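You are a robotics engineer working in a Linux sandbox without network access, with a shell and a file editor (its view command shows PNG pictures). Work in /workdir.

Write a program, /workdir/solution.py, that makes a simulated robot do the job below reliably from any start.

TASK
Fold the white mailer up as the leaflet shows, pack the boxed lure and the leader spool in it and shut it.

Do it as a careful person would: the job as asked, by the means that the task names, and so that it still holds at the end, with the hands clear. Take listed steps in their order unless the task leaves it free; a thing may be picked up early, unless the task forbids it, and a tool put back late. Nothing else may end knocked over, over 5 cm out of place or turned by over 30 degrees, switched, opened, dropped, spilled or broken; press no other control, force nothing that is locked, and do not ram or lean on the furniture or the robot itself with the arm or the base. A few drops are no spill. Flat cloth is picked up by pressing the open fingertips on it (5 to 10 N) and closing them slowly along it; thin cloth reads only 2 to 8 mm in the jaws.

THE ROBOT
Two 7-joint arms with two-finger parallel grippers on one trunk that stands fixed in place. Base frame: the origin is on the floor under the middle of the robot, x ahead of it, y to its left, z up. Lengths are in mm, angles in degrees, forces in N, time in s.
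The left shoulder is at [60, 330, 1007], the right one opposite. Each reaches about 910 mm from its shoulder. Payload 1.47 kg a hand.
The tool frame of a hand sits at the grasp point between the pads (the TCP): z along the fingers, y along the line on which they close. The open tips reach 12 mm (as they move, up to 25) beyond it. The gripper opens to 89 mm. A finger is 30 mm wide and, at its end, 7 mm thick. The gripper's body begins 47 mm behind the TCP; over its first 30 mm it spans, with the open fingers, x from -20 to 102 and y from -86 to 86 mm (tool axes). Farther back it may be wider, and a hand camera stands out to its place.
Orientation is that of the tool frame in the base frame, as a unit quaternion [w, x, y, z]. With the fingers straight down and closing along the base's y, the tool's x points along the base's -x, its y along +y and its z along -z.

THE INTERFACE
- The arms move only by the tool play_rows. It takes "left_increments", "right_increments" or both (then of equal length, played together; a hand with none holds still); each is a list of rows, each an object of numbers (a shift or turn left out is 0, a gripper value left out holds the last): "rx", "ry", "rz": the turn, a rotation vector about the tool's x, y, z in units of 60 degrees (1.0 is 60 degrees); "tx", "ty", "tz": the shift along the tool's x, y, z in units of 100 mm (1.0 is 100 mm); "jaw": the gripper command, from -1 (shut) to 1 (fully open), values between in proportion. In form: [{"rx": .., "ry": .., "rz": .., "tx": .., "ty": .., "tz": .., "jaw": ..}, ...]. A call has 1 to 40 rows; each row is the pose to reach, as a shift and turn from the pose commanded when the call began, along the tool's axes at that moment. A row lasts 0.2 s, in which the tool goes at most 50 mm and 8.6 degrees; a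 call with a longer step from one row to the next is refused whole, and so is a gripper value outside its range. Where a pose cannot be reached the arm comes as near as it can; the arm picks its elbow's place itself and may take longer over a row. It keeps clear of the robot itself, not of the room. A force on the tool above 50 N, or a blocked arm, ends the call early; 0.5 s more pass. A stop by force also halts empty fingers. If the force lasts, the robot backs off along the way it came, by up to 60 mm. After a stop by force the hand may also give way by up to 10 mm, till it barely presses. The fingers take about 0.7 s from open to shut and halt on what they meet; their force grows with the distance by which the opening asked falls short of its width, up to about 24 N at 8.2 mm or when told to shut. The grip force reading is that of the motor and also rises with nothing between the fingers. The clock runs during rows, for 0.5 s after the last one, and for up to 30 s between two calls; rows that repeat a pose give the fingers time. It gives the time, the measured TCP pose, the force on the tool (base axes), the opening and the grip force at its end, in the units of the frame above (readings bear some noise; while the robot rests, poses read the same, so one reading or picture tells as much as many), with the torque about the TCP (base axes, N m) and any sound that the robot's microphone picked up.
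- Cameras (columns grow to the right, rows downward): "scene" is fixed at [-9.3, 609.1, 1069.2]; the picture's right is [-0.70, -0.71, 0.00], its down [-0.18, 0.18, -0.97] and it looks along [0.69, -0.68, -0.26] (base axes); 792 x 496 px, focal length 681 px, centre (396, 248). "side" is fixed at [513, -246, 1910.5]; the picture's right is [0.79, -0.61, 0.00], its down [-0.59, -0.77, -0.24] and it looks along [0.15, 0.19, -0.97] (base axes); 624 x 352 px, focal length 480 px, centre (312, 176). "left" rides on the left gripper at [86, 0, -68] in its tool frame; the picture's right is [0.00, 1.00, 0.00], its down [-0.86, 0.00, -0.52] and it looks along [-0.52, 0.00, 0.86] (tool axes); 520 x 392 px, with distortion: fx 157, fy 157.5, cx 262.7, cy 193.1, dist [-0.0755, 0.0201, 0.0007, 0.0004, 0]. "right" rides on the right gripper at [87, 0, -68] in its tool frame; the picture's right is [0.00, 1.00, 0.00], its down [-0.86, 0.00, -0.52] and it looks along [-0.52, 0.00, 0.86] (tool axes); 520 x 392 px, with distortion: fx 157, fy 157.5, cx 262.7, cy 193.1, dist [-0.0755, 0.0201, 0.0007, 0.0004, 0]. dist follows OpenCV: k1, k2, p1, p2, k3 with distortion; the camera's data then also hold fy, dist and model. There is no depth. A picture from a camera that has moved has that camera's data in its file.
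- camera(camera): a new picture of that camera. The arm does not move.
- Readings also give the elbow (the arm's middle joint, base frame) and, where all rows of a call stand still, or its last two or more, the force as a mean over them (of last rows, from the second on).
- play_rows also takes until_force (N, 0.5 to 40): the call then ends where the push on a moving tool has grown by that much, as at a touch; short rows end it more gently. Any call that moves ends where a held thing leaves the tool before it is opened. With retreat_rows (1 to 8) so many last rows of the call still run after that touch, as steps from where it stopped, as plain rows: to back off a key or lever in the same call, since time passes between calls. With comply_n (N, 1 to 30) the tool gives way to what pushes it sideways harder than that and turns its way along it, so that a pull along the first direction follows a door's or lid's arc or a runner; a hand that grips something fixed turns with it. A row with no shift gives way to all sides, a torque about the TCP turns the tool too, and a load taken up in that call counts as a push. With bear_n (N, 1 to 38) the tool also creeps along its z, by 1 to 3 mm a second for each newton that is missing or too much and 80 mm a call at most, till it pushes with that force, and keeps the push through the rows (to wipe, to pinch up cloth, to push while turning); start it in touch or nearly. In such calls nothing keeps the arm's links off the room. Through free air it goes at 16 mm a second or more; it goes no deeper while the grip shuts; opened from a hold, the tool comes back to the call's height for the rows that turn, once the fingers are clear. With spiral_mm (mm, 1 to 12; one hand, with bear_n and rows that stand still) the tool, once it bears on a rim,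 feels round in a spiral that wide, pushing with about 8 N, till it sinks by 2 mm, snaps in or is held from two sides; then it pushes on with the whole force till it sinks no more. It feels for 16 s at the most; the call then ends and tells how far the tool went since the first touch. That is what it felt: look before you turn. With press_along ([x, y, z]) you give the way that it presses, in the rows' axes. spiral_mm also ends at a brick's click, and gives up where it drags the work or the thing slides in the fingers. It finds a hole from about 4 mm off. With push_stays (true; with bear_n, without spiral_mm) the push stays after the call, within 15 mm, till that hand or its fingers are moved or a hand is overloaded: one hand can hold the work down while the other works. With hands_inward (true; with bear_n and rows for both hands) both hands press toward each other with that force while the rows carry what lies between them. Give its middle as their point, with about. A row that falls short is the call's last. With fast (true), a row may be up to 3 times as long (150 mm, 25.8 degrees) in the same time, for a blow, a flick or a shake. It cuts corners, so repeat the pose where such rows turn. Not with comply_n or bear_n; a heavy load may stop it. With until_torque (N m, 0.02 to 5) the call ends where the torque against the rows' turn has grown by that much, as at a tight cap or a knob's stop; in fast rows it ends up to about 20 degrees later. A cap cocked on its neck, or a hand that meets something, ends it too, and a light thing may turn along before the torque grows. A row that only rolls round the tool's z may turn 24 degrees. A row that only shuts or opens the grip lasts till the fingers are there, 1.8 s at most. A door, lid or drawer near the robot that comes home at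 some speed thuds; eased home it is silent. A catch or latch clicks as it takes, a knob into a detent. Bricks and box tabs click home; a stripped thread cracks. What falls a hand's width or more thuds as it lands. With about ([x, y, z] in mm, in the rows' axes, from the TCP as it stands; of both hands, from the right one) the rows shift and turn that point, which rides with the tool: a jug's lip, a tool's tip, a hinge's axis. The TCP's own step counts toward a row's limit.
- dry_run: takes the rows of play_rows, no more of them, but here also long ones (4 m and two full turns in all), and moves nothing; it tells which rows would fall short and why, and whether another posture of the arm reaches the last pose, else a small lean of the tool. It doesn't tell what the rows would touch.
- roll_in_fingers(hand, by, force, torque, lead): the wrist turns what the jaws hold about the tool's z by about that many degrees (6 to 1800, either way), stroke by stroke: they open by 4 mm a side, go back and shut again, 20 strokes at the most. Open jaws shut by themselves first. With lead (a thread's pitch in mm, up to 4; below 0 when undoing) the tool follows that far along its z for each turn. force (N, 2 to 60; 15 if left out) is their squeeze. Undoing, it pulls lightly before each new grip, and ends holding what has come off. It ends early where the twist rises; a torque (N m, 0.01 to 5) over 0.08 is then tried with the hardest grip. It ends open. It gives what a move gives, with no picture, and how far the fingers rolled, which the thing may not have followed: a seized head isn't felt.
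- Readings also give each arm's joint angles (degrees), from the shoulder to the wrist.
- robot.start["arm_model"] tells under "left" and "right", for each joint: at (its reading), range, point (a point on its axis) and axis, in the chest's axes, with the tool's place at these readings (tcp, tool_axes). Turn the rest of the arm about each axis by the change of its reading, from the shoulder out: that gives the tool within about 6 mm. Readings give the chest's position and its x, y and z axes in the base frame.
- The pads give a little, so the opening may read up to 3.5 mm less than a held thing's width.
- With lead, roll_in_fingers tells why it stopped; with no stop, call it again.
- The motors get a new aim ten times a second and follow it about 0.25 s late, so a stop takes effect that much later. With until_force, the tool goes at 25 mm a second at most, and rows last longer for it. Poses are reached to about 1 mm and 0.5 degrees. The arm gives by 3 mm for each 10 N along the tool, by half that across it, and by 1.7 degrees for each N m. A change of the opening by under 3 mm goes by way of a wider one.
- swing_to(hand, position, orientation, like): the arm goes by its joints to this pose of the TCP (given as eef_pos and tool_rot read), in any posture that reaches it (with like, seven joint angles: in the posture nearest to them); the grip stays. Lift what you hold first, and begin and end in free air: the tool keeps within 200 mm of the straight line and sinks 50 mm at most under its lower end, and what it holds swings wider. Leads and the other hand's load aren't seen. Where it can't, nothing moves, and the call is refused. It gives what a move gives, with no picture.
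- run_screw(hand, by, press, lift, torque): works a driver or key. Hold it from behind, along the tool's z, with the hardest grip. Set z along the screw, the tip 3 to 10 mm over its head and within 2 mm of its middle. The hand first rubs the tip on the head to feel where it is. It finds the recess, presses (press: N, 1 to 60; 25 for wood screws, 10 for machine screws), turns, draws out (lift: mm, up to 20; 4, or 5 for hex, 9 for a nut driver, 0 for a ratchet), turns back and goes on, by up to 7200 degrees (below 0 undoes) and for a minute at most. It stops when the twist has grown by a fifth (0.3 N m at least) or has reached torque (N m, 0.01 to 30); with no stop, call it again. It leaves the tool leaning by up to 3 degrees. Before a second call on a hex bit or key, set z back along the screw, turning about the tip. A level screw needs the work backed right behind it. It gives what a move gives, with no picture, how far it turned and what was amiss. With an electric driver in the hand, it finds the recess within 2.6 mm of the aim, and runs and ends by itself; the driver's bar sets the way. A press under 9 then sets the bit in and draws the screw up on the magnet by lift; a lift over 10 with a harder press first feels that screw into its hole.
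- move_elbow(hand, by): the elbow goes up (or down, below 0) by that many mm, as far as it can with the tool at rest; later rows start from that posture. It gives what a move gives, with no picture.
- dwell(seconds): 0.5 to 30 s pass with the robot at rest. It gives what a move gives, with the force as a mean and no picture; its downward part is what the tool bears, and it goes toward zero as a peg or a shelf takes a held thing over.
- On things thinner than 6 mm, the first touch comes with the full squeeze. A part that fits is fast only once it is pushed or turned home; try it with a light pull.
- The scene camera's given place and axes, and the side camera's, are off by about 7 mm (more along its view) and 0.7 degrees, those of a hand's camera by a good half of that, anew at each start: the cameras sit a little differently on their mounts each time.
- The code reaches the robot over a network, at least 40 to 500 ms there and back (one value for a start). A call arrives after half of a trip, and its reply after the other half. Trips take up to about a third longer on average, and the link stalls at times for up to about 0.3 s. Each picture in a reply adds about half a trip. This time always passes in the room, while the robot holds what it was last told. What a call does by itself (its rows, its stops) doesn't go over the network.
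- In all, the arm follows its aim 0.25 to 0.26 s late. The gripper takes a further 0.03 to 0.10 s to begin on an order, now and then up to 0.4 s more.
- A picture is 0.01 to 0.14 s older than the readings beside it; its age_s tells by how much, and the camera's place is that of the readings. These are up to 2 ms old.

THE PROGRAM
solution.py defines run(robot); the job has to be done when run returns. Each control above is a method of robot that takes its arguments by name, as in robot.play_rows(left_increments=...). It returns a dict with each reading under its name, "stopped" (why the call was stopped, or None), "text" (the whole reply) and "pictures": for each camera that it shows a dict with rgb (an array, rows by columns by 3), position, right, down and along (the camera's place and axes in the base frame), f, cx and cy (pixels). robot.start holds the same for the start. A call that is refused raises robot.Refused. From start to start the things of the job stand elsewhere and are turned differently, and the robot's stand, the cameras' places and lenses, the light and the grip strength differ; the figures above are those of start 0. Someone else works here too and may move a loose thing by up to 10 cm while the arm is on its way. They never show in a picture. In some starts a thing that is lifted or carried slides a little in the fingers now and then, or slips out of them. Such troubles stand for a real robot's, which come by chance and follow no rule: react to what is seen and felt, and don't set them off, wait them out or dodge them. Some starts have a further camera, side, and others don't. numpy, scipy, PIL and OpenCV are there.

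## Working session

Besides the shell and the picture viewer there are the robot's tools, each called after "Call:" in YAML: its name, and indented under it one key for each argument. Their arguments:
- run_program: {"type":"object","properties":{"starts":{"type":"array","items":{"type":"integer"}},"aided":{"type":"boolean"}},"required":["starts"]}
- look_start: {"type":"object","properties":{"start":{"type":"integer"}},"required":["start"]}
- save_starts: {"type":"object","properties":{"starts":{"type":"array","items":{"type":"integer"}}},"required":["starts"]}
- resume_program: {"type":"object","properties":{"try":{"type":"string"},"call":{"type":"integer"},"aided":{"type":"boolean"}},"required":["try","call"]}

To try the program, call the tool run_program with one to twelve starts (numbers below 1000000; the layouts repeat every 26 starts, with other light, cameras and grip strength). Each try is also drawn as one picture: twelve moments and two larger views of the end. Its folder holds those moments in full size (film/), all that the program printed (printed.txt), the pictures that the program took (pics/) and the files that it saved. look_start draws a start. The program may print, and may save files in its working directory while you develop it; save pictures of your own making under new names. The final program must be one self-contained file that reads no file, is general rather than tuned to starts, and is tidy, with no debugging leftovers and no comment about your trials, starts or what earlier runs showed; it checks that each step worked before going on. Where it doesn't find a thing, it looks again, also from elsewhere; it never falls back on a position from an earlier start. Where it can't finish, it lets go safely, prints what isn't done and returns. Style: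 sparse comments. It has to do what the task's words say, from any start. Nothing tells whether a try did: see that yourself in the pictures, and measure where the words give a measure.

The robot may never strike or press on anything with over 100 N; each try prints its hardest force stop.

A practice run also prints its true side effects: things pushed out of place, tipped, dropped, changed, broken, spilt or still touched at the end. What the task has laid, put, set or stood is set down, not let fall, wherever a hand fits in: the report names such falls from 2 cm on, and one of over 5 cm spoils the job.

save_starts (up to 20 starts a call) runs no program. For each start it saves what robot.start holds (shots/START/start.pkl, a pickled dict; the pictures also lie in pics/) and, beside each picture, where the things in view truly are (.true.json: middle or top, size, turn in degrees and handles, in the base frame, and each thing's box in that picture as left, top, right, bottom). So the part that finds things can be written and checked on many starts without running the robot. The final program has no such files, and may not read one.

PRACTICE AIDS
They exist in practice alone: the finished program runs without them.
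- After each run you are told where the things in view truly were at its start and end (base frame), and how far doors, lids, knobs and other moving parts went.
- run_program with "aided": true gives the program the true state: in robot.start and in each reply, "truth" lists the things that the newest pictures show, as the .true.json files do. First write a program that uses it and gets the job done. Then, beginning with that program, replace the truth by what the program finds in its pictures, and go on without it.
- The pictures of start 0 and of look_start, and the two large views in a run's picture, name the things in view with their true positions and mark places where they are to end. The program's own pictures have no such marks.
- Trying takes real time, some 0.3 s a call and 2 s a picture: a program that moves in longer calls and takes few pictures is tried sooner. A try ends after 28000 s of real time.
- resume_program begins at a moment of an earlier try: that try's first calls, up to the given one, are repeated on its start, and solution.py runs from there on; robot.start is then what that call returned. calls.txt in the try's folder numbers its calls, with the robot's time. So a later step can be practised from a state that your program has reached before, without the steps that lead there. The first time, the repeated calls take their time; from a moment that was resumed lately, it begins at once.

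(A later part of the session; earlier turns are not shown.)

```bash
cd /workdir/dev; cat mock.py kin.py mk ../lg; grep -l slipped ../runs/*/log.txt; grep -h "STOP" ../runs/05[2-6]*/log.txt | cut -d']' -f2 | sed 's/row [0-9]*//' | cut -c1-100 | sort | uniq -c
```

```text
import sys, pickle, numpy as np, cv2, os
from scipy.spatial.transform import Rotation as Rot
from scipy.spatial import cKDTree
from kin import Kin
os.chdir('/tmp'); G={}; exec(open('/workdir/solution.py').read(),G)
PANELS,folded,tip_offset=G['PANELS'],G['folded'],G['tip_offset']
def boxes(w):
    t=tip_offset(w,0,0)[2]; B=[]
    for s in (1,-1):
        y=lambda a,b:sorted((s*a,s*b))
        B+=[('tip',(-15,15),y(w/2,w/2+6.5),(t-42,t)),('tip',(-8,8),y(w/2+6.5,w/2+12.5),(t-45,t-11))]
        k=51+35*min(1,w/89)**.8; 
        for f in (0,.33,.66,1):
            yy=(w/2+16)*(1-f)+k*f; zz=(t-45)*(1-f)-42*f
            B.append(('link',(-14,14),y(max(0,yy-22),yy),(zz-8,zz+4)))
    B+=[('body',(-20,28),(-51,51),(-150,-47)),('cam',(75,105),(-21,21),(-98,-62)),('cam',(28,75),(-8,8),(-125,-95)),('back',(-55,-20),(-30,30),(-118,-82)),('wrist',(-37,37),(-37,37),(-260,-150))]
    return B
_c={}
def cloud(w):
    w=round(w/3)*3
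    if w not in _c:
        P=[];L=[]
        for n,*r in boxes(w):
            st=4 if n in('tip','link') else 7
            g=np.stack(np.meshgrid(*[np.linspace(a,b,max(2,int((b-a)/st)+1)) for a,b in r],indexing='ij'),-1)
            m=np.ones(g.shape[:3],bool); m[1:-1,1:-1,1:-1]=False; p=g[m]
            if n=='wrist': p[:,:2]*=37/np.maximum(np.hypot(p[:,0],p[:,1]),37)[:,None]
            P.append(p); L+=[n]*len(p)
        _c[w]=np.vstack(P),np.array(L)
    return _c[w]
def polydist(q,poly):
    a=np.array(poly,float); b=np.roll(a,-1,0); d=b-a; r=q[:,None]-a
    f=np.clip((r*d).sum(-1)/(d*d).sum(-1),0,1); D=np.linalg.norm(r-f[...,None]*d,axis=-1).min(1)
    c=((a[:,1]>q[:,None,1])!=(b[:,1]>q[:,None,1]))&(q[:,None,0]<a[:,0]+(q[:,None,1]-a[:,1])*d[:,0]/np.where(d[:,1]==0,1e-9,d[:,1]))
    return np.where(c.sum(1)%2==1,0,D)
class Mock:
    mock=True; Refused=Exception
    def __init__(s,n,box):
        s.start=pickle.load(open(f'/workdir/shots/{n}/start.pkl','rb')); s.box=G['Frame'](*box); s.state={}
        s.start['truth']=[dict(name='white mailer',centre=[box[0],box[1],741],yaw=box[3]-90,tilt=0),dict(name='boxed lure',centre=[680,260,749],yaw=99),dict(name='leader spool',centre=[652,-338,748],yaw=0)]
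        s.K={h:Kin(s.start,h) for h in('left','right')}; s.P={}; s.w={}; s.J={}
        for h in s.K:
            s.P[h]=np.array(s.start[h+'_eef_pos']),Rot.from_quat(np.roll(s.start[h+'_tool_rot'],-1)).as_matrix(); s.w[h]=89; s.J[h]=s.K[h].fk(s.K[h].q)[2]
        s.bad={}; s.rows=0; s.shots=[]
    def flag(s,k,v): s.bad[k]=min(s.bad.get(k,1e9),v)
    def check(s,moved):
        if 'box' in s.state:
            s.box=b=s.state.pop('box'); s.start['truth'][0].update(centre=b.origin,yaw=b.heading-90); s.skip=True
        T=folded({k:v for k,v in s.state.items() if v is not None}); C={}
        for h in s.K:
            p,R=s.P[h]; c,L=cloud(s.w[h]); X=c@R.T+p; J=s.J[h]
            C[h]=X,np.vstack([np.linspace(J[a],J[b],12) for a,b in((3,4),(4,6))]+[np.linspace(J[6],p-R[:,2]*150,5)])
            X=s.box.local(X)
            if X[L=='tip',2].min()<-1.5: s.flag(f'{h[0]}.tip-table',X[L=='tip',2].min())
            for n in('link','body','cam','back','wrist'):
                z=X[L==n,2].min()
                if z<12: s.flag(f'{h[0]}.{n}-table',z)
            for k,(par,_,_,poly) in PANELS.items():
                if s.state.get(k,0) is None: continue
                Rk,tk=T[k]; q=(X-tk)@Rk; m=np.abs(q[:,2]-1.4)<12
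                if not m.any(): continue
                d=np.hypot(polydist(q[m,:2],poly),q[m,2]-1.4)-1.4
                for n in set(L[m]):
                    v=d[L[m]==n].min()
                    if v<(6 if n!='tip' else 3) and not(n=='tip' and abs(Rk[2,2])>.999): s.flag(f'{h[0]}.{n}-{G["SH"].get(k,k)}',v)
        (a,la),(b,lb)=C['left'],C['right']; tb=cKDTree(b[::2])
        d=min(tb.query(a[::2],distance_upper_bound=40)[0].min(),tb.query(la)[0].min()-48,cKDTree(lb).query(a[::3])[0].min()-48,cKDTree(lb).query(la)[0].min()-96)
        if d<30: s.flag('HANDS',d)
    def reply(s):
        r=dict(stopped=None,text='')
        for h in s.K:
            r.update({h+'_eef_pos':s.P[h][0],h+'_tool_rot':np.roll(Rot.from_matrix(s.P[h][1]).as_quat(),1),h+'_gripper_width':(dict(left=45,right=54)[h] if s.w[h]<1 and s.rows>0 else s.w[h]),h+'_contact_force':np.zeros(3),h+'_joint angles':np.degrees(s.K[h].q)})
        return r
    def play_rows(s,left_increments=None,right_increments=None,**kw):
        I={h:r for h,r in(('left',left_increments),('right',right_increments)) if r}; P0=dict(s.P)
        for i in range(len(next(iter(I.values())))):
            s.rows+=1
            for h,rows in I.items():
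                r=rows[i]; p0,R0=P0[h]; p=p0+R0@np.array([r['tx'],r['ty'],r['tz']])*100; R=R0@Rot.from_rotvec(np.array([r['rx'],r['ry'],r['rz']])*60,degrees=True).as_matrix()
                assert np.linalg.norm(p-s.P[h][0])<50 and np.degrees(Rot.from_matrix(R@s.P[h][1].T).magnitude())<8.6,'step'
                s.P[h]=p,R; s.w[h]=(r['jaw']+1)*44.5; K=s.K[h]; K.q,ep,er,s.J[h]=K.ik6(p,R)
                if ep>1 or er>1: s.flag(h[0]+'.SHORT',-max(ep,er))
                m=np.degrees(np.minimum(K.q-K.lim[:,0],K.lim[:,1]-K.q))
                for j in np.where(m<12)[0]: s.flag(f'{h[0]}.j{j+1}',m[j])
                if abs(np.degrees(K.q[5]))<12: s.flag(h[0]+'.sing',abs(np.degrees(K.q[5])))
                if np.degrees(K.q[3])<50: s.flag(h[0]+'.stretch',np.degrees(K.q[3]))
            s.check(I)
        return s.reply()
    def camera(s,camera): return dict(pictures={camera:None},text='',truth=s.start['truth'])
    def dwell(s,seconds): return s.reply()
    def swing_to(s,hand,position,orientation,like):
        K=s.K[hand]; R=Rot.from_quat(np.roll(orientation,-1)).as_matrix(); s.P[hand]=np.array(position),R
        K.q,ep,er,s.J[hand]=K.ik6(np.array(position),R,np.radians(like)); s.rows+=15; assert ep<1; return s.reply()
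    def note(s,tag):
        if not s.bad and not any(tag.startswith(t) for t in sys.argv[2:]): return
        print(f'{tag}:',' '.join(f'{k}={v:.0f}' for k,v in s.bad.items())); s.bad={}
        if any(tag.startswith(t) for t in sys.argv[2:]): s.shots.append(np.hstack([s.draw(*v,tag) for v in((200,25),(270,5))]))
    def draw(s,az,el,tag):
        V=Rot.from_euler('zy',[-az,el],degrees=True).as_matrix(); im=np.full((330,420,3),255,np.uint8); Fs=[]
        T=folded({k:v or 0 for k,v in s.state.items()})
        for k,(_,_,_,poly) in PANELS.items(): Fs.append((np.c_[poly,[1.4]*len(poly)]@T[k][0].T+T[k][1],(170,215,235)))
        for h in s.K:
            p,R=s.P[h]
            for n,*r in boxes(s.w[h]):
                g=s.box.local(np.stack(np.meshgrid(*r,indexing='ij'),-1).reshape(8,3)@R.T+p)
                for f in((0,1,3,2),(4,5,7,6),(0,1,5,4),(2,3,7,6),(0,2,6,4),(1,3,7,5)): Fs.append((g[list(f)],(200,160,160) if h=='left' else(160,200,160)))
        for X,c in sorted(Fs,key=lambda f:(f[0]@V[0]).mean()):
            q=np.int32(np.c_[210+X@V[1]*.8,270-X@V[2]*.8]); cv2.fillPoly(im,[q],c); cv2.polylines(im,[q],True,(60,60,60))
        cv2.putText(im,tag,(5,15),0,.5,(0,0,200)); return im
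m=Mock(23,eval(sys.argv[1])); G['run'](m); print('rows',m.rows)
if m.shots: cv2.imwrite('/workdir/pics/mock.png',np.vstack(m.shots))
import numpy as np, pickle
from scipy.spatial.transform import Rotation as Rot
def rv(a,t):
    K=np.array([[0,-a[2],a[1]],[a[2],0,-a[0]],[-a[1],a[0],0]]); return np.eye(3)+np.sin(t)*K+(1-np.cos(t))*K@K
class Kin:
    def __init__(s,start,h):
        m=start['arm_model'][h]; s.at=np.radians(m['at']); s.lim=np.radians(m['range'])
        C=np.array(start['chest axes']).T; c=np.array(start['chest position'])
        s.p=np.array(m['point'])@C.T+c; s.a=np.array(m['axis'])@C.T; s.a/=np.linalg.norm(s.a,axis=1)[:,None]
        s.t=C@np.array(m['tcp'])+c; s.R=C@np.array(m['tool_axes']).T; s.q=np.radians(start[h+'_joint angles']); s.sg=1 if h=='left' else -1
    def fk(s,q):
        R=np.eye(3); t=np.zeros(3); P=[];A=[]
        for i in range(7):
            P.append(R@s.p[i]+t); A.append(R@s.a[i]); Ri=rv(s.a[i],q[i]-s.at[i]); t=t+R@(s.p[i]-Ri@s.p[i]); R=R@Ri
        return R@s.t+t,R@s.R,np.array(P),np.array(A)
    def ik(s,p,R,q=None,n=30):
        q=(s.q if q is None else q).copy(); mid=s.lim.mean(1); half=(s.lim[:,1]-s.lim[:,0])/2
        for it in range(n):
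            pc,Rc,P,A=s.fk(q); e=np.r_[(p-pc)/300,Rot.from_matrix(R@Rc.T).as_rotvec()]
            if it>2 and np.abs(e).max()<3e-4: break
            J=np.r_[np.cross(A,pc-P).T/300,A.T]; Ji=J.T@np.linalg.inv(J@J.T+1e-3*np.eye(6))
            d=Ji@e; st=((q<=s.lim[:,0]+1e-6)&(d<0))|((q>=s.lim[:,1]-1e-6)&(d>0))
            if st.any(): J[:,st]=0; Ji=J.T@np.linalg.inv(J@J.T+1e-4*np.eye(6))
            g=-((q-mid)/half)**5*.1; g[2]-=.15*q[2]
            dq=Ji@e+((np.eye(7)-Ji@J)@g if it<3 else 0); dq*=min(1,.3/np.abs(dq).max())
            q=np.clip(q+dq,s.lim[:,0],s.lim[:,1])
        pc,Rc,P,A=s.fk(q)
        return q,np.linalg.norm(pc-p),np.degrees(Rot.from_matrix(R@Rc.T).magnitude()),P
    def ik6(s,p,R,q=None):
        q=(s.q if q is None else q).copy(); q[2]=0; k=[0,1,3,4,5,6]
        for it in range(60):
            pc,Rc,P,A=s.fk(q); e=np.r_[(p-pc)/300,Rot.from_matrix(R@Rc.T).as_rotvec()]
            if np.abs(e).max()<3e-4: break
            J=np.r_[np.cross(A,pc-P).T/300,A.T][:,k]; dq=J.T@np.linalg.solve(J@J.T+3e-4*np.eye(6),e); q[k]+=dq*min(1,.3/np.abs(dq).max())
        return q,np.linalg.norm(pc-p),np.degrees(Rot.from_matrix(R@Rc.T).magnitude()),P
if __name__=='__main__':
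    st=pickle.load(open('../shots/0/start.pkl','rb')); K=Kin(st,'left')
    R0=np.diag([1.,-1,-1])
    def O(l,az): return Rot.from_rotvec(np.radians([-l[1],l[0],0])).as_matrix()@Rot.from_euler('z',az,degrees=True).as_matrix()@R0
    for l in ((0,0),(5,0),(5,15),(5,25),(5,35),(-20,0),(-40,0)):
        o=[]
        for y in (-100,0,60,120,200):
            q=np.radians([20,0,0,120,0,70,60.]); best=None
            for x in range(550,1000,5):
                q,ep,er,P=K.ik(np.array([x,y,760.]),O(l,90),q)
                if ep>1 or er>.5: break
                best=x,int(np.degrees(q[3]))
            o.append((y,best))
        print(l,o)
#!/bin/bash
cd /workdir/dev; cat core.py model.py dbg.py "$@" > ../solution.py
#!/bin/bash
cd /workdir; n=$(ls runs | tail -1 | cut -c1-3); for d in runs/${n}_*${2}; do echo "== $d"; cut -c1-${W:-200} $d/log.txt | tail -${1:-60}; grep -A8 Traceback $d/printed.txt | tail -4; done
     12  STOP stopped in  (left hand): the force on the tool changed by as much as was asked; the commanded 
      2  STOP stopped in  (left hand): the force on the tool passed its limit at 50 N (the readings are from
     24  STOP stopped in  (left hand): the held thing left the tool; the commanded pose is now the measured 
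      4  STOP stopped in  (right hand): the force on the tool changed by as much as was asked; the commanded
      3  STOP stopped in  (right hand): the force on the tool passed its limit at 50 N (the readings are fro
     19  STOP stopped in  (right hand): the held thing left the tool; the commanded pose is now the measured
```

```bash
cd /workdir/dev; ls -la; wc -l *.py; cat mk; cat core.py
```

```text
total 376
drwxr-xr-x 2 agent agent  4096 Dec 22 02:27 .
drwxr-xr-x 8 agent agent  4096 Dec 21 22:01 ..
-rw-r--r-- 1 agent agent  8348 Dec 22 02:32 core.py
-rw-r--r-- 1 agent agent  4838 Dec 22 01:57 dbg.py
-rw-r--r-- 1 agent agent  1043 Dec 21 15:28 e1.py
-rw-r--r-- 1 agent agent   770 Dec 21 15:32 e2.py
-rw-r--r-- 1 agent agent  1618 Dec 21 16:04 e3.py
-rw-r--r-- 1 agent agent  1100 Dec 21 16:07 e4.py
-rw-r--r-- 1 agent agent  1121 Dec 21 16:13 e5.py
-rw-r--r-- 1 agent agent  1726 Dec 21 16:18 e6.py
-rw-r--r-- 1 agent agent  2616 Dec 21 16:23 e7.py
-rw-r--r-- 1 agent agent   819 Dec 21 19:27 e8.py
-rw-r--r-- 1 agent agent 14442 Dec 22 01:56 fold.py
-rw-r--r-- 1 agent agent 13737 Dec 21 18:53 fold_old.py
-rw-r--r-- 1 agent agent 13842 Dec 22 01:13 fold_v10.py
-rw-r--r-- 1 agent agent 14426 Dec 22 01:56 fold_v11.py
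-rw-r--r-- 1 agent agent 15960 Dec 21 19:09 fold_v2.py
-rw-r--r-- 1 agent agent 15828 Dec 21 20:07 fold_v3.py
-rw-r--r-- 1 agent agent 14924 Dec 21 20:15 fold_v4.py
-rw-r--r-- 1 agent agent 12946 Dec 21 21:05 fold_v5.py
-rw-r--r-- 1 agent agent 13734 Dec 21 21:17 fold_v6.py
-rw-r--r-- 1 agent agent 12814 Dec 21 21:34 fold_v7.py
-rw-r--r-- 1 agent agent 13214 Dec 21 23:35 fold_v8.py
-rw-r--r-- 1 agent agent 13645 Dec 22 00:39 fold_v9.py
-rw-r--r-- 1 agent agent  2913 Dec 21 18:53 kin.py
-rw-r--r-- 1 agent agent  6766 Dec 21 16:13 lib0.py
-rwxr-xr-x 1 agent agent    79 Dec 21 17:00 mk
-rw-r--r-- 1 agent agent  7172 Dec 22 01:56 mock.py
-rw-r--r-- 1 agent agent  2576 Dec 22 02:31 model.py
-rw-r--r-- 1 agent agent  4069 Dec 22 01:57 pack.py
-rw-r--r-- 1 agent agent  2221 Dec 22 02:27 parts.pkl
-rw-r--r-- 1 agent agent   741 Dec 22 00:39 r1.py
-rw-r--r-- 1 agent agent   384 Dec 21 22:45 r2.py
-rw-r--r-- 1 agent agent   510 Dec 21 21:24 r3.py
-rw-r--r-- 1 agent agent   481 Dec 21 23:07 r4.py
-rw-r--r-- 1 agent agent   482 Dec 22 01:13 r5.py
-rw-r--r-- 1 agent agent 14213 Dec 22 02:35 see.py
-rw-r--r-- 1 agent agent   868 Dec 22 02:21 sheet.py
-rw-r--r-- 1 agent agent  4946 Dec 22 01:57 shut.py
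-rw-r--r-- 1 agent agent  3760 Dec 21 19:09 shut_v2.py
-rw-r--r-- 1 agent agent  4495 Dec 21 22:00 shut_v3.py
-rw-r--r-- 1 agent agent  4530 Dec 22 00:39 shut_v4.py
-rw-r--r-- 1 agent agent  4765 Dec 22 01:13 shut_v5.py
-rw-r--r-- 1 agent agent   886 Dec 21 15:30 vis0.py
-rw-r--r-- 1 agent agent  4780 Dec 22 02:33 vt.py
   225 core.py
    96 dbg.py
    18 e1.py
    15 e2.py
    29 e3.py
    22 e4.py
    19 e5.py
    38 e6.py
    47 e7.py
    13 e8.py
   300 fold.py
   311 fold_old.py
   287 fold_v10.py
   300 fold_v11.py
   338 fold_v2.py
   343 fold_v3.py
   324 fold_v4.py
   280 fold_v5.py
   290 fold_v6.py
   270 fold_v7.py
   280 fold_v8.py
   286 fold_v9.py
    49 kin.py
   123 lib0.py
   111 mock.py
    53 model.py
    86 pack.py
    17 r1.py
    10 r2.py
    10 r3.py
     7 r4.py
     7 r5.py
   256 see.py
    15 sheet.py
   107 shut.py
    77 shut_v2.py
    97 shut_v3.py
   103 shut_v4.py
   107 shut_v5.py
    19 vis0.py
    71 vt.py
  5456 total
#!/bin/bash
cd /workdir/dev; cat core.py model.py dbg.py "$@" > ../solution.py
import numpy as np
import cv2
from scipy.spatial.transform import Rotation as Rot

LEFT, RIGHT = 1, -1
NAME = {LEFT: 'left', RIGHT: 'right'}


class Failed(Exception):
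    pass


def sin(a):
    return np.sin(np.radians(a))


def cos(a):
    return np.cos(np.radians(a))


def turn_z(a):
    return np.array([[cos(a), -sin(a), 0], [sin(a), cos(a), 0], [0, 0, 1]])


def wrap(a, period=360):
    return (a + period / 2) % period - period / 2


def span(a, b, step):
    return np.linspace(a, b, int(np.ceil(abs(b - a) / step)) + 1)


# ---------------------------------------------------------------- hand poses

def pose(x, y, z, lean=(0, 0), az=0, w=0, pad=0, edge=0):
    """Fingertip place, lean of the wrist (degrees toward x, y), bearing of the hand's camera, opening.
    The place is that of the left (1) or right (-1) pad and of its camera-side (1) or far (-1) corner."""
    return np.array([x, y, z, lean[0], lean[1], az, w, pad, edge], float)


def mirrored(p, side):
    return p * [1, side, 1, 1, side, side, 1, side, 1]


def shifted(p, x=0, y=0, z=0, w=None):
    q = p + [x, y, z, 0, 0, 0, 0, 0, 0]
    if w is not None:
        q[6] = w
    return q


def axes(p):
    lean = Rot.from_rotvec(np.radians([-p[4], p[3], 0])).as_matrix()
    return lean @ turn_z(p[5]) @ np.diag([1., -1, -1])


def turn_y(a):
    return np.array([[cos(a), 0, sin(a)], [0, 1, 0], [-sin(a), 0, cos(a)]])


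def quaternion_axes(q):
    return Rot.from_quat(np.roll(q, -1)).as_matrix()


def oriented(place, R, near, w=0, pad=0, edge=0):
    """The pose with these tool axes whose bearing is nearest to the given one."""
    up = -R[:, 2]
    lean = up[:2] / max(np.hypot(*up[:2]), 1e-9) * np.degrees(np.arccos(np.clip(up[2], -1, 1)))
    ahead = axes(pose(0, 0, 0, lean)).T @ R[:, 0]
    return pose(*place, lean, near + wrap(np.degrees(np.arctan2(-ahead[1], ahead[0])) - near), w, pad, edge)


def backed(p, by, w=None):
    return shifted(p, *(-by * axes(p)[:, 2]), w=w)


def tip_offset(w, pad, edge):
    reach = np.interp(w, [0, 10, 20, 40, 60, 75, 89], [24.6, 25.2, 25.3, 24.3, 21.0, 17.3, 12.5])
    return np.array([15 * edge, -pad * w / 2, reach])


def tcp(p):
    R = axes(p)
    return p[:3] - R @ tip_offset(*p[6:]), R


def with_tip(p, pad, edge):
    q = shifted(p, *(axes(p) @ (tip_offset(p[6], pad, edge) - tip_offset(*p[6:]))))
    q[7:] = pad, edge
    return q


class Frame:
    def __init__(self, x, y, z, heading):
        self.origin, self.heading, self.R = np.array([x, y, z], float), heading, turn_z(heading)

    def point(self, p):
        return np.asarray(p, float) @ self.R.T + self.origin

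    def local(self, p):
        return (np.asarray(p, float) - self.origin) @ self.R

    def pose(self, p, side=LEFT):
        q = mirrored(p, side)
        q[:3], q[3:5], q[5] = self.point(q[:3]), self.R[:2, :2] @ q[3:5], q[5] + self.heading
        return q


class Arms:
    def __init__(self, robot):
        self.robot, self.reply = robot, robot.start
        self.aim, self.sent, self.sounds = {}, {}, ''
        for h in NAME:
            az = self.measured(h, pose(0, 0, 0))[5]
            x, y = self.read(h, 'eef_pos')[:2]
            roll = h * self.read(h, 'joint angles')[6] + np.degrees(np.arctan2(y - 330 * h, x - 60))
            self.aim[h] = pose(0, 0, 0, az=roll + wrap(az - roll), w=self.width(h))
            self.settle(h)

    def read(self, h, what):
        return np.array(self.reply[f'{NAME[h]}_{what}'], float)

    def width(self, h):
        return float(self.read(h, 'gripper_width'))

    def force(self, h):
        return self.read(h, 'mean force' if f'{NAME[h]}_mean force' in self.reply else 'contact_force')

    def measured(self, h, like):
        R = quaternion_axes(self.read(h, 'tool_rot'))
        return oriented(self.read(h, 'eef_pos') + R @ tip_offset(*like[6:]), R, *like[5:])

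    def settle(self, h):
        """Take the measured pose of an unloaded hand as its commanded one."""
        self.aim[h] = self.measured(h, self.aim[h])
        self.sent[h] = tcp(self.aim[h])

    def steps(self, h, way, speed, turn):
        p, out = self.aim[h], []
        for q in way:
            p = with_tip(p, *q[7:])
            (a, Ra), (b, Rb) = tcp(p), tcp(q)
            angle = np.linalg.norm(q[3:5] - p[3:5]) + abs(q[5] - p[5])
            n = max(np.linalg.norm(b - a) / speed, np.linalg.norm(q[:3] - p[:3]) / speed, angle / turn,
                    abs(q[6] - p[6]) / 22, 1)
            out += list(np.linspace(p, q, int(np.ceil(n - 1e-6)) + 1)[1:])
            p = q
        return out

    def play(self, plan, **options):
        for h, steps in plan.items():
            at, R0 = self.sent[h]
            rows = options[NAME[h] + '_increments'] = []
            for p in steps:
                t, R = tcp(p)
                values = [*(R0.T @ (t - at) / 100), *(Rot.from_matrix(R0.T @ R).as_rotvec(degrees=True) / 60),
                          np.clip(p[6] / 44.5 - 1, -1, 1)]
                rows.append(dict(zip(('tx', 'ty', 'tz', 'rx', 'ry', 'rz', 'jaw'), map(float, values))))
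        self.reply = self.robot.play_rows(**options)
        self.sounds += str(self.reply.get('heard', ''))
        for h, steps in plan.items():
            self.aim[h], self.sent[h] = steps[-1], tcp(steps[-1])
        short = [k for k in self.reply if 'out of reach' in k]
        return self.reply['stopped'] or (short[0] + ': ' + str(self.reply[short[0]]) if short else None)

    def move(self, ways, speed=30, turn=8, rest=0):
        """Follow the ways of one or both hands. A call that ends early though nothing is in the way goes on."""
        plan = {h: self.steps(h, way, speed, turn) for h, way in ways.items()}
        n = max(map(len, plan.values())) + rest
        plan = {h: s + s[-1:] * (n - len(s)) for h, s in plan.items()}
        lead = max(plan, key=lambda h: np.ptp(np.array(plan[h]), axis=0).sum())
        for _ in range(12):
            kept = dict(self.aim)
            why = self.play({h: s[:40] for h, s in plan.items()})
            if why:
                for h in NAME:
                    self.settle(h)
                if 'left the tool' not in why:
                    raise Failed(why)
                here = self.measured(lead, plan[lead][0])
                k = int(np.argmin([np.abs(p - here)[:6].sum() for p in plan[lead][:40]]))
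                plan = {h: plan[h][k:] if h in plan else [kept[h]] * (len(plan[lead]) - k) for h in NAME}
                plan = {h: s[:1] + s for h, s in plan.items()}
                continue
            plan = {h: s[40:] for h, s in plan.items()}
            if not plan[lead]:
                break
        else:
            raise Failed('a move was stopped again and again')

    def swing(self, h, p):
        """Go by the joints into the arm's plain posture, elbow up."""
        p = shifted(p, w=self.aim[h][6])
        at, R = tcp(p)
        out = np.degrees(np.arctan2(330 - h * at[1], at[0] - 60))
        self.reply = self.robot.swing_to(hand=NAME[h], position=at.tolist(),
                                         orientation=np.roll(Rot.from_matrix(R).as_quat(), 1).tolist(),
                                         like=[float(a) for a in (out, -12, 0, 130, 0, 60, h * p[5] + out)])
        self.aim[h], self.sent[h] = p, (at, R)
        if self.reply['stopped']:
            self.settle(h)
            raise Failed(self.reply['stopped'])

    def go(self, h, way, **options):
        self.move({h: way}, **options)

    def touch(self, ways, force, speed=4):
        """Follow the ways until the push has grown by the force; tells whether it did."""
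        plan = {h: self.steps(h, way, speed, 8) for h, way in ways.items()}
        n = min(max(map(len, plan.values())), 40)
        why = self.play({h: (s + s[-1:] * n)[:n] for h, s in plan.items()}, until_force=force)
        if why:
            for h in ways:
                self.settle(h)
            if 'out of reach' in why:
                raise Failed(why)
        return bool(why)

    def press(self, h, force, rounds=2):
        """Bear straight down with that force, and with none sideways."""
        for _ in range(rounds):
            error = self.force(h) - [0, 0, force]
            if np.linalg.norm(error) < 3:
                break
            self.go(h, [shifted(self.aim[h], *np.clip(error * [.22, .22, .33], -6, 6))], speed=4, rest=2)
```

```bash
cd /workdir/dev; cat model.py; cat see.py
```

```text
# ---------------------------------------------------------------- the blank: x toward the lid, y to the left

CARD = 2.8
WALL_X, SIDE_Y, EAR_Y, WING_Y = 59, 93.2, 90, 82
HEIGHT, LID_X, TUCK_X = 61, 120, 234.3
TOP_Y, INNER_Y, EDGE_Y, TAB_Y = 154.3, 161.1, 220, 222.5


def blank_panels():
    """name: (parent, a point of its crease, the way from there outward, outline on the flat blank)"""
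    def both(half):
        return half + [(x, -y) for x, y in half[::-1]]
    notch = [(-120 + 10.5 * sin(a), 10.5 * cos(a)) for a in (0, 30, 60, 85)]
    corner = [(269.5 + 20 * sin(a), 57.5 + 20 * cos(a)) for a in (0, 30, 60, 90)]
    panels = {
        'floor': (None, (0, 0), (1, 0), both([(-59, SIDE_Y), (59, SIDE_Y)])),
        'front': ('floor', (-WALL_X, 0), (-1, 0), both([(-59, 90), (-120, 90)] + notch)),
        'back': ('floor', (WALL_X, 0), (1, 0), both([(59, 90), (120, 90)])),
        'lid': ('back', (LID_X, 0), (1, 0), both([(120, 82), (TUCK_X, 82)])),
        'tuck': ('lid', (TUCK_X, 0), (1, 0), both([(TUCK_X, 77.5)] + corner)),
    }
    ear = [(62, 90), (62, 144.5), (101.5, 144.5), (116, 121), (117, 90)]
    wing = [(124, 82), (125.3, 93.5), (128.5, 101), (134, 107.5), (153, 123.3), (171, 134), (210, 134), (227, 82)]
    inner = [(56.5, INNER_Y), (53, EDGE_Y), (42, EDGE_Y), (41, TAB_Y), (21, TAB_Y), (20, EDGE_Y)]
    for s, side in NAME.items():
        for name, parent, y, outline in (
                ('front ear', 'front', EAR_Y, [(-x, y) for x, y in ear]),
                ('back ear', 'back', EAR_Y, ear),
                ('wing', 'lid', WING_Y, wing),
                ('outer', 'floor', SIDE_Y, [(60, SIDE_Y), (60, TOP_Y), (-60, TOP_Y), (-60, SIDE_Y)]),
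                ('top', side + ' outer', TOP_Y, [(56.5, TOP_Y), (56.5, INNER_Y), (-56.5, INNER_Y), (-56.5, TOP_Y)]),
                ('inner', side + ' top', INNER_Y, inner + [(-x, y) for x, y in inner[::-1]])):
            panels[f'{side} {name}'] = (parent, (0, s * y), (0, s), [(x, s * y) for x, y in outline])
    return panels


PANELS = blank_panels()


def folded(angles):
    """The turn and shift that take each panel from the flat blank to its place, for these crease angles."""
    out = {}
    for name, (parent, at, way, _) in PANELS.items():
        if parent is None:
            out[name] = np.eye(3), np.zeros(3)
            continue
        R = cv2.Rodrigues(np.radians(angles.get(name, 0)) * np.array([way[1], -way[0], 0.]))[0]
        hinge = np.array([*at, CARD / 2])
        Rp, tp = out[parent]
        out[name] = Rp @ R, Rp @ (hinge - R @ hinge) + tp
    return out


# ---------------------------------------------------------------- seeing

MAP_CORNER, MAP_SIZE, CELL = np.array([300, -800]), (200, 400), 4
CAMERA = np.array([86.5, 0, -67.6])
MOUNT = {'pitch': .6, 'yaw': .6, 'roll': .6, 'across': 4, 'down': 4, 'along': 7}


def block(x, y, z):
    return np.array([(a, b, c) for a in x for b in y for c in z], float)


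def hand_shape(w):
    """Convex pieces of a gripper in its tool frame."""
    tip = tip_offset(w, 0, 0)[2]
    pieces = [block((-40, 40), (-62, 62), (-51, -260)), block((0, 104), (-25, 25), (-60, -110))]
    for s in (1, -1):
        knuckle = block((-16, 16), s * (w / 2 + np.array([-1, 15])), (tip - 42,))
        pieces.append(np.vstack([block((-15, 15), s * (w / 2 + np.array([-1, 7])), (tip,)), knuckle]))
        pieces.append(np.vstack([knuckle, block((-18, 18), (s * (8 + .15 * w), s * (55 + .36 * w)), (-50,))]))
    return pieces


def outline_samples(step=5):
    """Points along all panels' outlines on the flat blank: panel, place, and the way out of the panel."""
    rows = []
    for k, (*_, outline) in enumerate(PANELS.values()):
        corners = np.array(outline, float)
        sense = np.sign(cv2.contourArea(corners.astype(np.float32), True))
        for a, b in zip(corners, np.roll(corners, -1, 0)):
            length = np.linalg.norm(b - a)
            out = sense * np.array([b[1] - a[1], a[0] - b[0]]) / length
            rows += [(k, *(a + (b - a) * t / length), CARD / 2, *out, 0) for t in np.arange(4, length - 3, step)]
    rows = np.array(rows)
    return rows[:, 0].astype(int), rows[:, 1:4], rows[:, 4:]


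OWNER, SPOTS, OUTWARD = outline_samples()
CORNERS = [np.array([(x, y, CARD / 2) for x, y in outline]) for *_, outline in PANELS.values()]


def placed(state):
    """Each panel's turn and shift in the base frame."""
    box = Frame(*(state[k] for k in ('x', 'y', 'z', 'heading')))
    turns, shifts = map(np.array, zip(*folded(state).values()))
    return box.R @ turns, box.point(shifts)


def map_points(z):
    rows, columns = np.indices(MAP_SIZE)
    return np.dstack([MAP_CORNER[0] + CELL * rows, MAP_CORNER[1] + CELL * columns, np.full(MAP_SIZE, z)])


def sample(image, uv, outside=0):
    uv = np.asarray(uv, np.float32)
    return cv2.remap(image, uv[..., 0], uv[..., 1], cv2.INTER_LINEAR, borderValue=outside)


class View:
    """A hand camera's picture. The wood's ratio of red to blue hardly changes with the light on it."""

    def __init__(self, h, reply, state):
        pic = reply['pictures'][NAME[h]]
        self.name, self.focal, self.centre = NAME[h], np.array([pic['f'], pic['fy']]), np.array([pic['cx'], pic['cy']])
        tools = {name: (np.array(reply[name + '_eef_pos']), quaternion_axes(reply[name + '_tool_rot'])) for name in NAME.values()}
        at, R = tools[self.name]
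        self.given = np.array([pic['right'], pic['down'], pic['along']]), at + R @ CAMERA
        K = np.array([[pic['f'], 0, pic['cx']], [0, pic['fy'], pic['cy']], [0, 0, 1]])
        self.rgb = cv2.undistort(np.ascontiguousarray(pic['rgb']), K, np.array(pic['dist'])).astype(np.float32)
        self.shape = self.rgb.shape[:2]
        self.aim(state)
        hidden = np.zeros(self.shape, np.uint8)
        for name, (at, R) in tools.items():
            for k, piece in enumerate(hand_shape(reply[name + '_gripper_width'])):
                if (name, k) != (self.name, 1):
                    self.fill(hidden, piece @ R.T + at)
        self.clear = (cv2.dilate(hidden, np.ones((3, 3))) == 0).astype(np.float32)
        red, green, blue = np.log(cv2.GaussianBlur(self.rgb, (0, 0), .7) + 4).transpose(2, 0, 1)
        self.warm = np.where(red > np.log(250), np.maximum(red - blue, 1.6 * (green - blue)), red - blue)
        self.redness = red - green - .62 * (green - blue)
        self.bright = green
        table = (self.clear > 0) & (self.warm > .5) & (green > np.log(55)) & (abs(self.redness) < .25)
        spots = self.on_plane(state['z'])
        table &= (spots[..., 0] > 460) & (np.hypot(spots[..., 0] - state['x'], spots[..., 1] - state['y']) < 420)
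        if table.sum() < 1500:
            raise Failed('the table is not in the picture')
        self.wood = [float(np.median(channel[table])) for channel in (self.warm, self.redness, green)]

    def pale(self, limit):
        """From -1 for wood to 1 for what is less warm than wood by more than the limit."""
        return np.float32(np.clip((self.wood[0] - self.warm - limit) / .06, -1, 1))

    def aim(self, state):
        """Apply what is known of how the camera sits on its mount."""
        fix = np.array([state[self.name, k] for k in MOUNT])
        R, at = self.given
        self.R, self.at = cv2.Rodrigues(np.radians(fix[:3]))[0] @ R, at + fix[3:] @ R

    def project(self, points):
        p = (points - self.at) @ self.R.T
        return np.clip(self.centre + self.focal * p[..., :2] / np.maximum(p[..., 2:], 2), -8000, 8000)

    def on_plane(self, z):
        """Where each pixel's ray meets this height."""
        rays = np.dstack([(np.indices(self.shape)[::-1].transpose(1, 2, 0) - self.centre) / self.focal,
                          np.ones(self.shape)]) @ self.R
        return self.at + rays * ((z - self.at[2]) / np.minimum(rays[..., 2:], -1e-3))

    def fill(self, mask, points):
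        """Draw the part of a convex thing that lies before the camera."""
        depth = (points - self.at) @ self.R[2] - 5
        cuts = [a + (b - a) * da / (da - db) for a, da in zip(points, depth) if da > 0
                for b, db in zip(points, depth) if db <= 0]
        seen = np.array([*points[depth > 0], *cuts])
        if len(seen) > 2:
            cv2.fillConvexPoly(mask, cv2.convexHull(np.int32(self.project(seen) * 16)), 1, shift=4)
        return mask

    def paint(self, turns, shifts):
        mask = np.zeros(self.shape, np.uint8)
        for R, t, corners in zip(turns, shifts, CORNERS):
            cv2.fillPoly(mask, [np.int32(self.project(corners @ R.T + t) * 16)], 1, shift=4)
        return mask

    def edges(self, state, reach):
        """Measure the mailer's outline against the wood: samples, their points on the card, places, normals."""
        turns, shifts = placed(state)
        R, t = turns[OWNER], shifts[OWNER]
        facing = np.sign(np.einsum('ni,ni->n', R[:, :, 2], self.at - t - np.einsum('nij,nj->ni', R, SPOTS)))
        spots = SPOTS + np.outer(facing, [0, 0, CARD / 2])
        uv, along, outer = (self.project(np.einsum('nij,nj->ni', R, spots + d) + t)
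                            for d in (0, np.cross(OUTWARD, [0, 0, 1]), OUTWARD))
        normal = (along - uv) @ [[0, 1], [-1, 0]]
        spacing = np.linalg.norm(normal, axis=1)
        normal *= (np.sign(np.sum(normal * (outer - uv), 1)) / (spacing + 1e-9))[:, None]
        offsets = np.arange(-reach - 3, reach + 3.1, .5)
        line = uv[:, None] + offsets[:, None] * normal[:, None]
        covered = sample(self.paint(turns, shifts).astype(np.float32), line) > .5
        usable = ~covered[:, (offsets > 2) & (offsets < 5)].any(1) & covered[:, abs(offsets + 2) < .6].all(1)
        names = np.array(list(PANELS))[OWNER]
        ridge = (names == self.name + ' outer') & (abs(SPOTS[:, 1]) == TOP_Y) & (facing < 0) & (state[self.name + ' top'] > 60)
        usable = (usable | ridge) & (sample(self.clear, line)[:, abs(offsets) < 4].min(1) > .9) & (spacing > .1)
        rising = np.where(ridge[:, None], .5 * sample(self.bright, line),
                          np.clip(sample(self.warm, line) - self.wood[0], -.4, .05))
        steps = np.stack([rising[:, k + 2:k + 6].mean(1) - rising[:, k - 5:k - 1].mean(1) - .006 * abs(offsets[k])
                          for k in range(6, len(offsets) - 6)], 1)
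        first = uv + offsets[6 + steps.argmax(1), None] * normal
        near = np.arange(-3, 3.1, .5)
        rgb = sample(self.rgb, first[:, None] + near[:, None] * normal[:, None]) + 4
        ratio = rgb[:, -2:, 0].sum(1) / rgb[:, -2:, 2].sum(1)
        card = np.where(ridge[:, None], -rgb[..., 1], ratio[:, None] * rgb[..., 2] - rgb[..., 0])
        slope = (card[:, :-2] - card[:, 2:])[:, 1:-1]
        peak = np.maximum(slope - .5 * slope.max(1, keepdims=True), 1e-6)
        found = usable & (steps.max(1) > .1) & (slope.max(1) > 2) & (ridge | (abs(np.log(ratio) - self.wood[0]) < .25))
        places = first + (peak @ near[2:-2] / peak.sum(1))[:, None] * normal
        return np.flatnonzero(found), spots[found], places[found], normal[found]


class Sight:
    """What is known of the mailer, the table and the cameras."""

    def __init__(self, table):
        keys = [*PANELS, 'x', 'y', 'heading', *((name, k) for name in NAME.values() for k in MOUNT)]
        self.state = {**dict.fromkeys(keys, 0.), 'x': 620., 'z': table}
        self.bare = np.ones(MAP_SIZE, np.float32)

    def mosaic(self, views, images, z):
        """The pictures laid on the table; nearer and steeper views count for more."""
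        points, total, weight = map_points(z), 0, 1e-9
        for view, image in zip(views, images):
            uv, ray = view.project(points), points - view.at
            w = sample(view.clear, uv) * (ray @ view.R[2] > 20) * (300 / np.linalg.norm(ray, axis=2)) ** 4
            total, weight = total + w * sample(image, uv), weight + w
        return np.float32(total / weight)

    def find_blank(self, views):
        """Match the flat blank's shape, with wood around it, in every heading."""
        z = self.state['z']
        images = [np.minimum(v.pale(.25), v.bright > v.wood[2] - .2) for v in views]
        seen = cv2.copyMakeBorder(self.mosaic(views, images, z), *[80] * 4, cv2.BORDER_CONSTANT)
        best = -1
        for heading in range(-180, 180, 3):
            shape = np.zeros((161, 161), np.uint8)
            for corners in CORNERS:
                cv2.fillPoly(shape, [np.int32(((corners @ turn_z(heading).T)[:, 1::-1] / CELL + 80) * 16)], 1, shift=4)
            shape = 2. * shape - cv2.dilate(shape, np.ones((11, 11)))
            _, score, _, cell = cv2.minMaxLoc(cv2.matchTemplate(seen, np.float32(shape / abs(shape).sum()), cv2.TM_CCORR))
            if score > best:
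                best, place = score, (*(MAP_CORNER + CELL * np.array(cell[::-1])), heading)
        self.state.update(zip(('x', 'y', 'heading'), map(float, place)))
        return best

    def map_table(self, views):
        """Note where the table is bare, so that pale things elsewhere are not taken for card."""
        images = [np.where(v.bright > v.wood[2] - .9, v.pale(.22), 1).astype(np.float32) for v in views]
        wood = cv2.morphologyEx(np.uint8(self.mosaic(views, images, self.state['z']) < -.5), cv2.MORPH_OPEN, np.ones((5, 5)))
        top = cv2.fillConvexPoly(np.zeros_like(wood), cv2.convexHull(cv2.findNonZero(wood)), 1)
        blank = np.zeros_like(wood)
        for R, t, corners in zip(*placed(self.state), CORNERS):
            cv2.fillPoly(blank, [np.int32(((corners @ R.T + t)[:, :2] - MAP_CORNER)[:, ::-1] / CELL)], 1)
        bare = cv2.morphologyEx(wood | cv2.dilate(blank, np.ones((9, 9))), cv2.MORPH_CLOSE, np.ones((17, 17)))
        self.bare = np.float32(cv2.erode(bare & top, np.ones((5, 5))))

    def evidence(self, view):
        """1 where the picture shows card before the table, -1 where it shows wood, else 0."""
        cells = (view.on_plane(self.state['z'])[..., :2] - MAP_CORNER)[..., ::-1] / CELL
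        return view.clear * view.pale(.13) * sample(self.bare, np.clip(cells, -9, 999))

    def search(self, views, doubts):
        """Try each uncertain value over its range and keep the one that best covers card and no wood."""
        state, expected = self.state, dict(self.state)
        maps = [self.evidence(view) for view in views]

        def score(k, value):
            panels = placed({**state, k: value})
            masks = [view.paint(*panels) for view in views]
            return (sum(cv2.mean(m, mask)[0] * cv2.countNonZero(mask) for m, mask in zip(maps, masks))
                    - 12 * np.log1p(((value - expected[k]) / doubts[k]) ** 2))
        for width in (3, 1.5, .6):
            for k, doubt in doubts.items():
                values = state[k] + doubt * width * np.linspace(-1, 1, 13)
                if k in PANELS:
                    values = np.clip(values, -60 if 'ear' in k else -6, 135)
                state[k] = max(values, key=lambda value: score(k, value))

    def refine(self, views, doubts, expected):
        """Fit the outline by robust least squares. Tells how well each value is known afterwards."""
        doubts = {**doubts, **{(k, 'bleed'): .3 for k in range(len(views))}}
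        state = {**dict.fromkeys(doubts, 0.), **self.state}
        keys, spread = list(doubts), np.array(list(doubts.values()), float)
        prior = np.array([expected.get(k, 0) for k in keys])

        def misfit(state):
            turns, shifts = placed(state)
            out = []
            for k, (view, (i, spots, uv, normal)) in enumerate(zip(views, edges)):
                view.aim(state)
                points = np.einsum('nij,nj->ni', turns[OWNER[i]], spots) + shifts[OWNER[i]]
                out.append(np.sum((view.project(points) - uv) * normal, 1) + state[k, 'bleed'])
            return np.concatenate(out)
        for reach, tolerance in ((6, 3), (4, 1.5), (3, .8), (2, .6)):
            for view in views:
                view.aim(state)
            edges = [view.edges(state, reach) for view in views]
            for _ in range(2):
                r = misfit(state)
                J = np.array([(misfit({**state, k: state[k] + .01 * s}) - r) * 100 for k, s in zip(keys, spread)])
                weighted = J / (1 + (r / tolerance) ** 2) ** 2 / (1.5 * tolerance) ** 2
                values = np.array([state[k] for k in keys])
                inverse = np.linalg.inv(weighted @ J.T + np.eye(len(keys)))
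                state.update(zip(keys, values - spread * (inverse @ (weighted @ r + (values - prior) / spread))))
        self.matched = int(np.sum(abs(misfit(state)) < 1))
        self.state.update({k: state[k] for k in self.state})
        self.dbg = edges, misfit(state), [state[k, 'bleed'] for k in range(len(views))]
        return dict(zip(keys, spread * np.sqrt(np.diag(inverse))))
```

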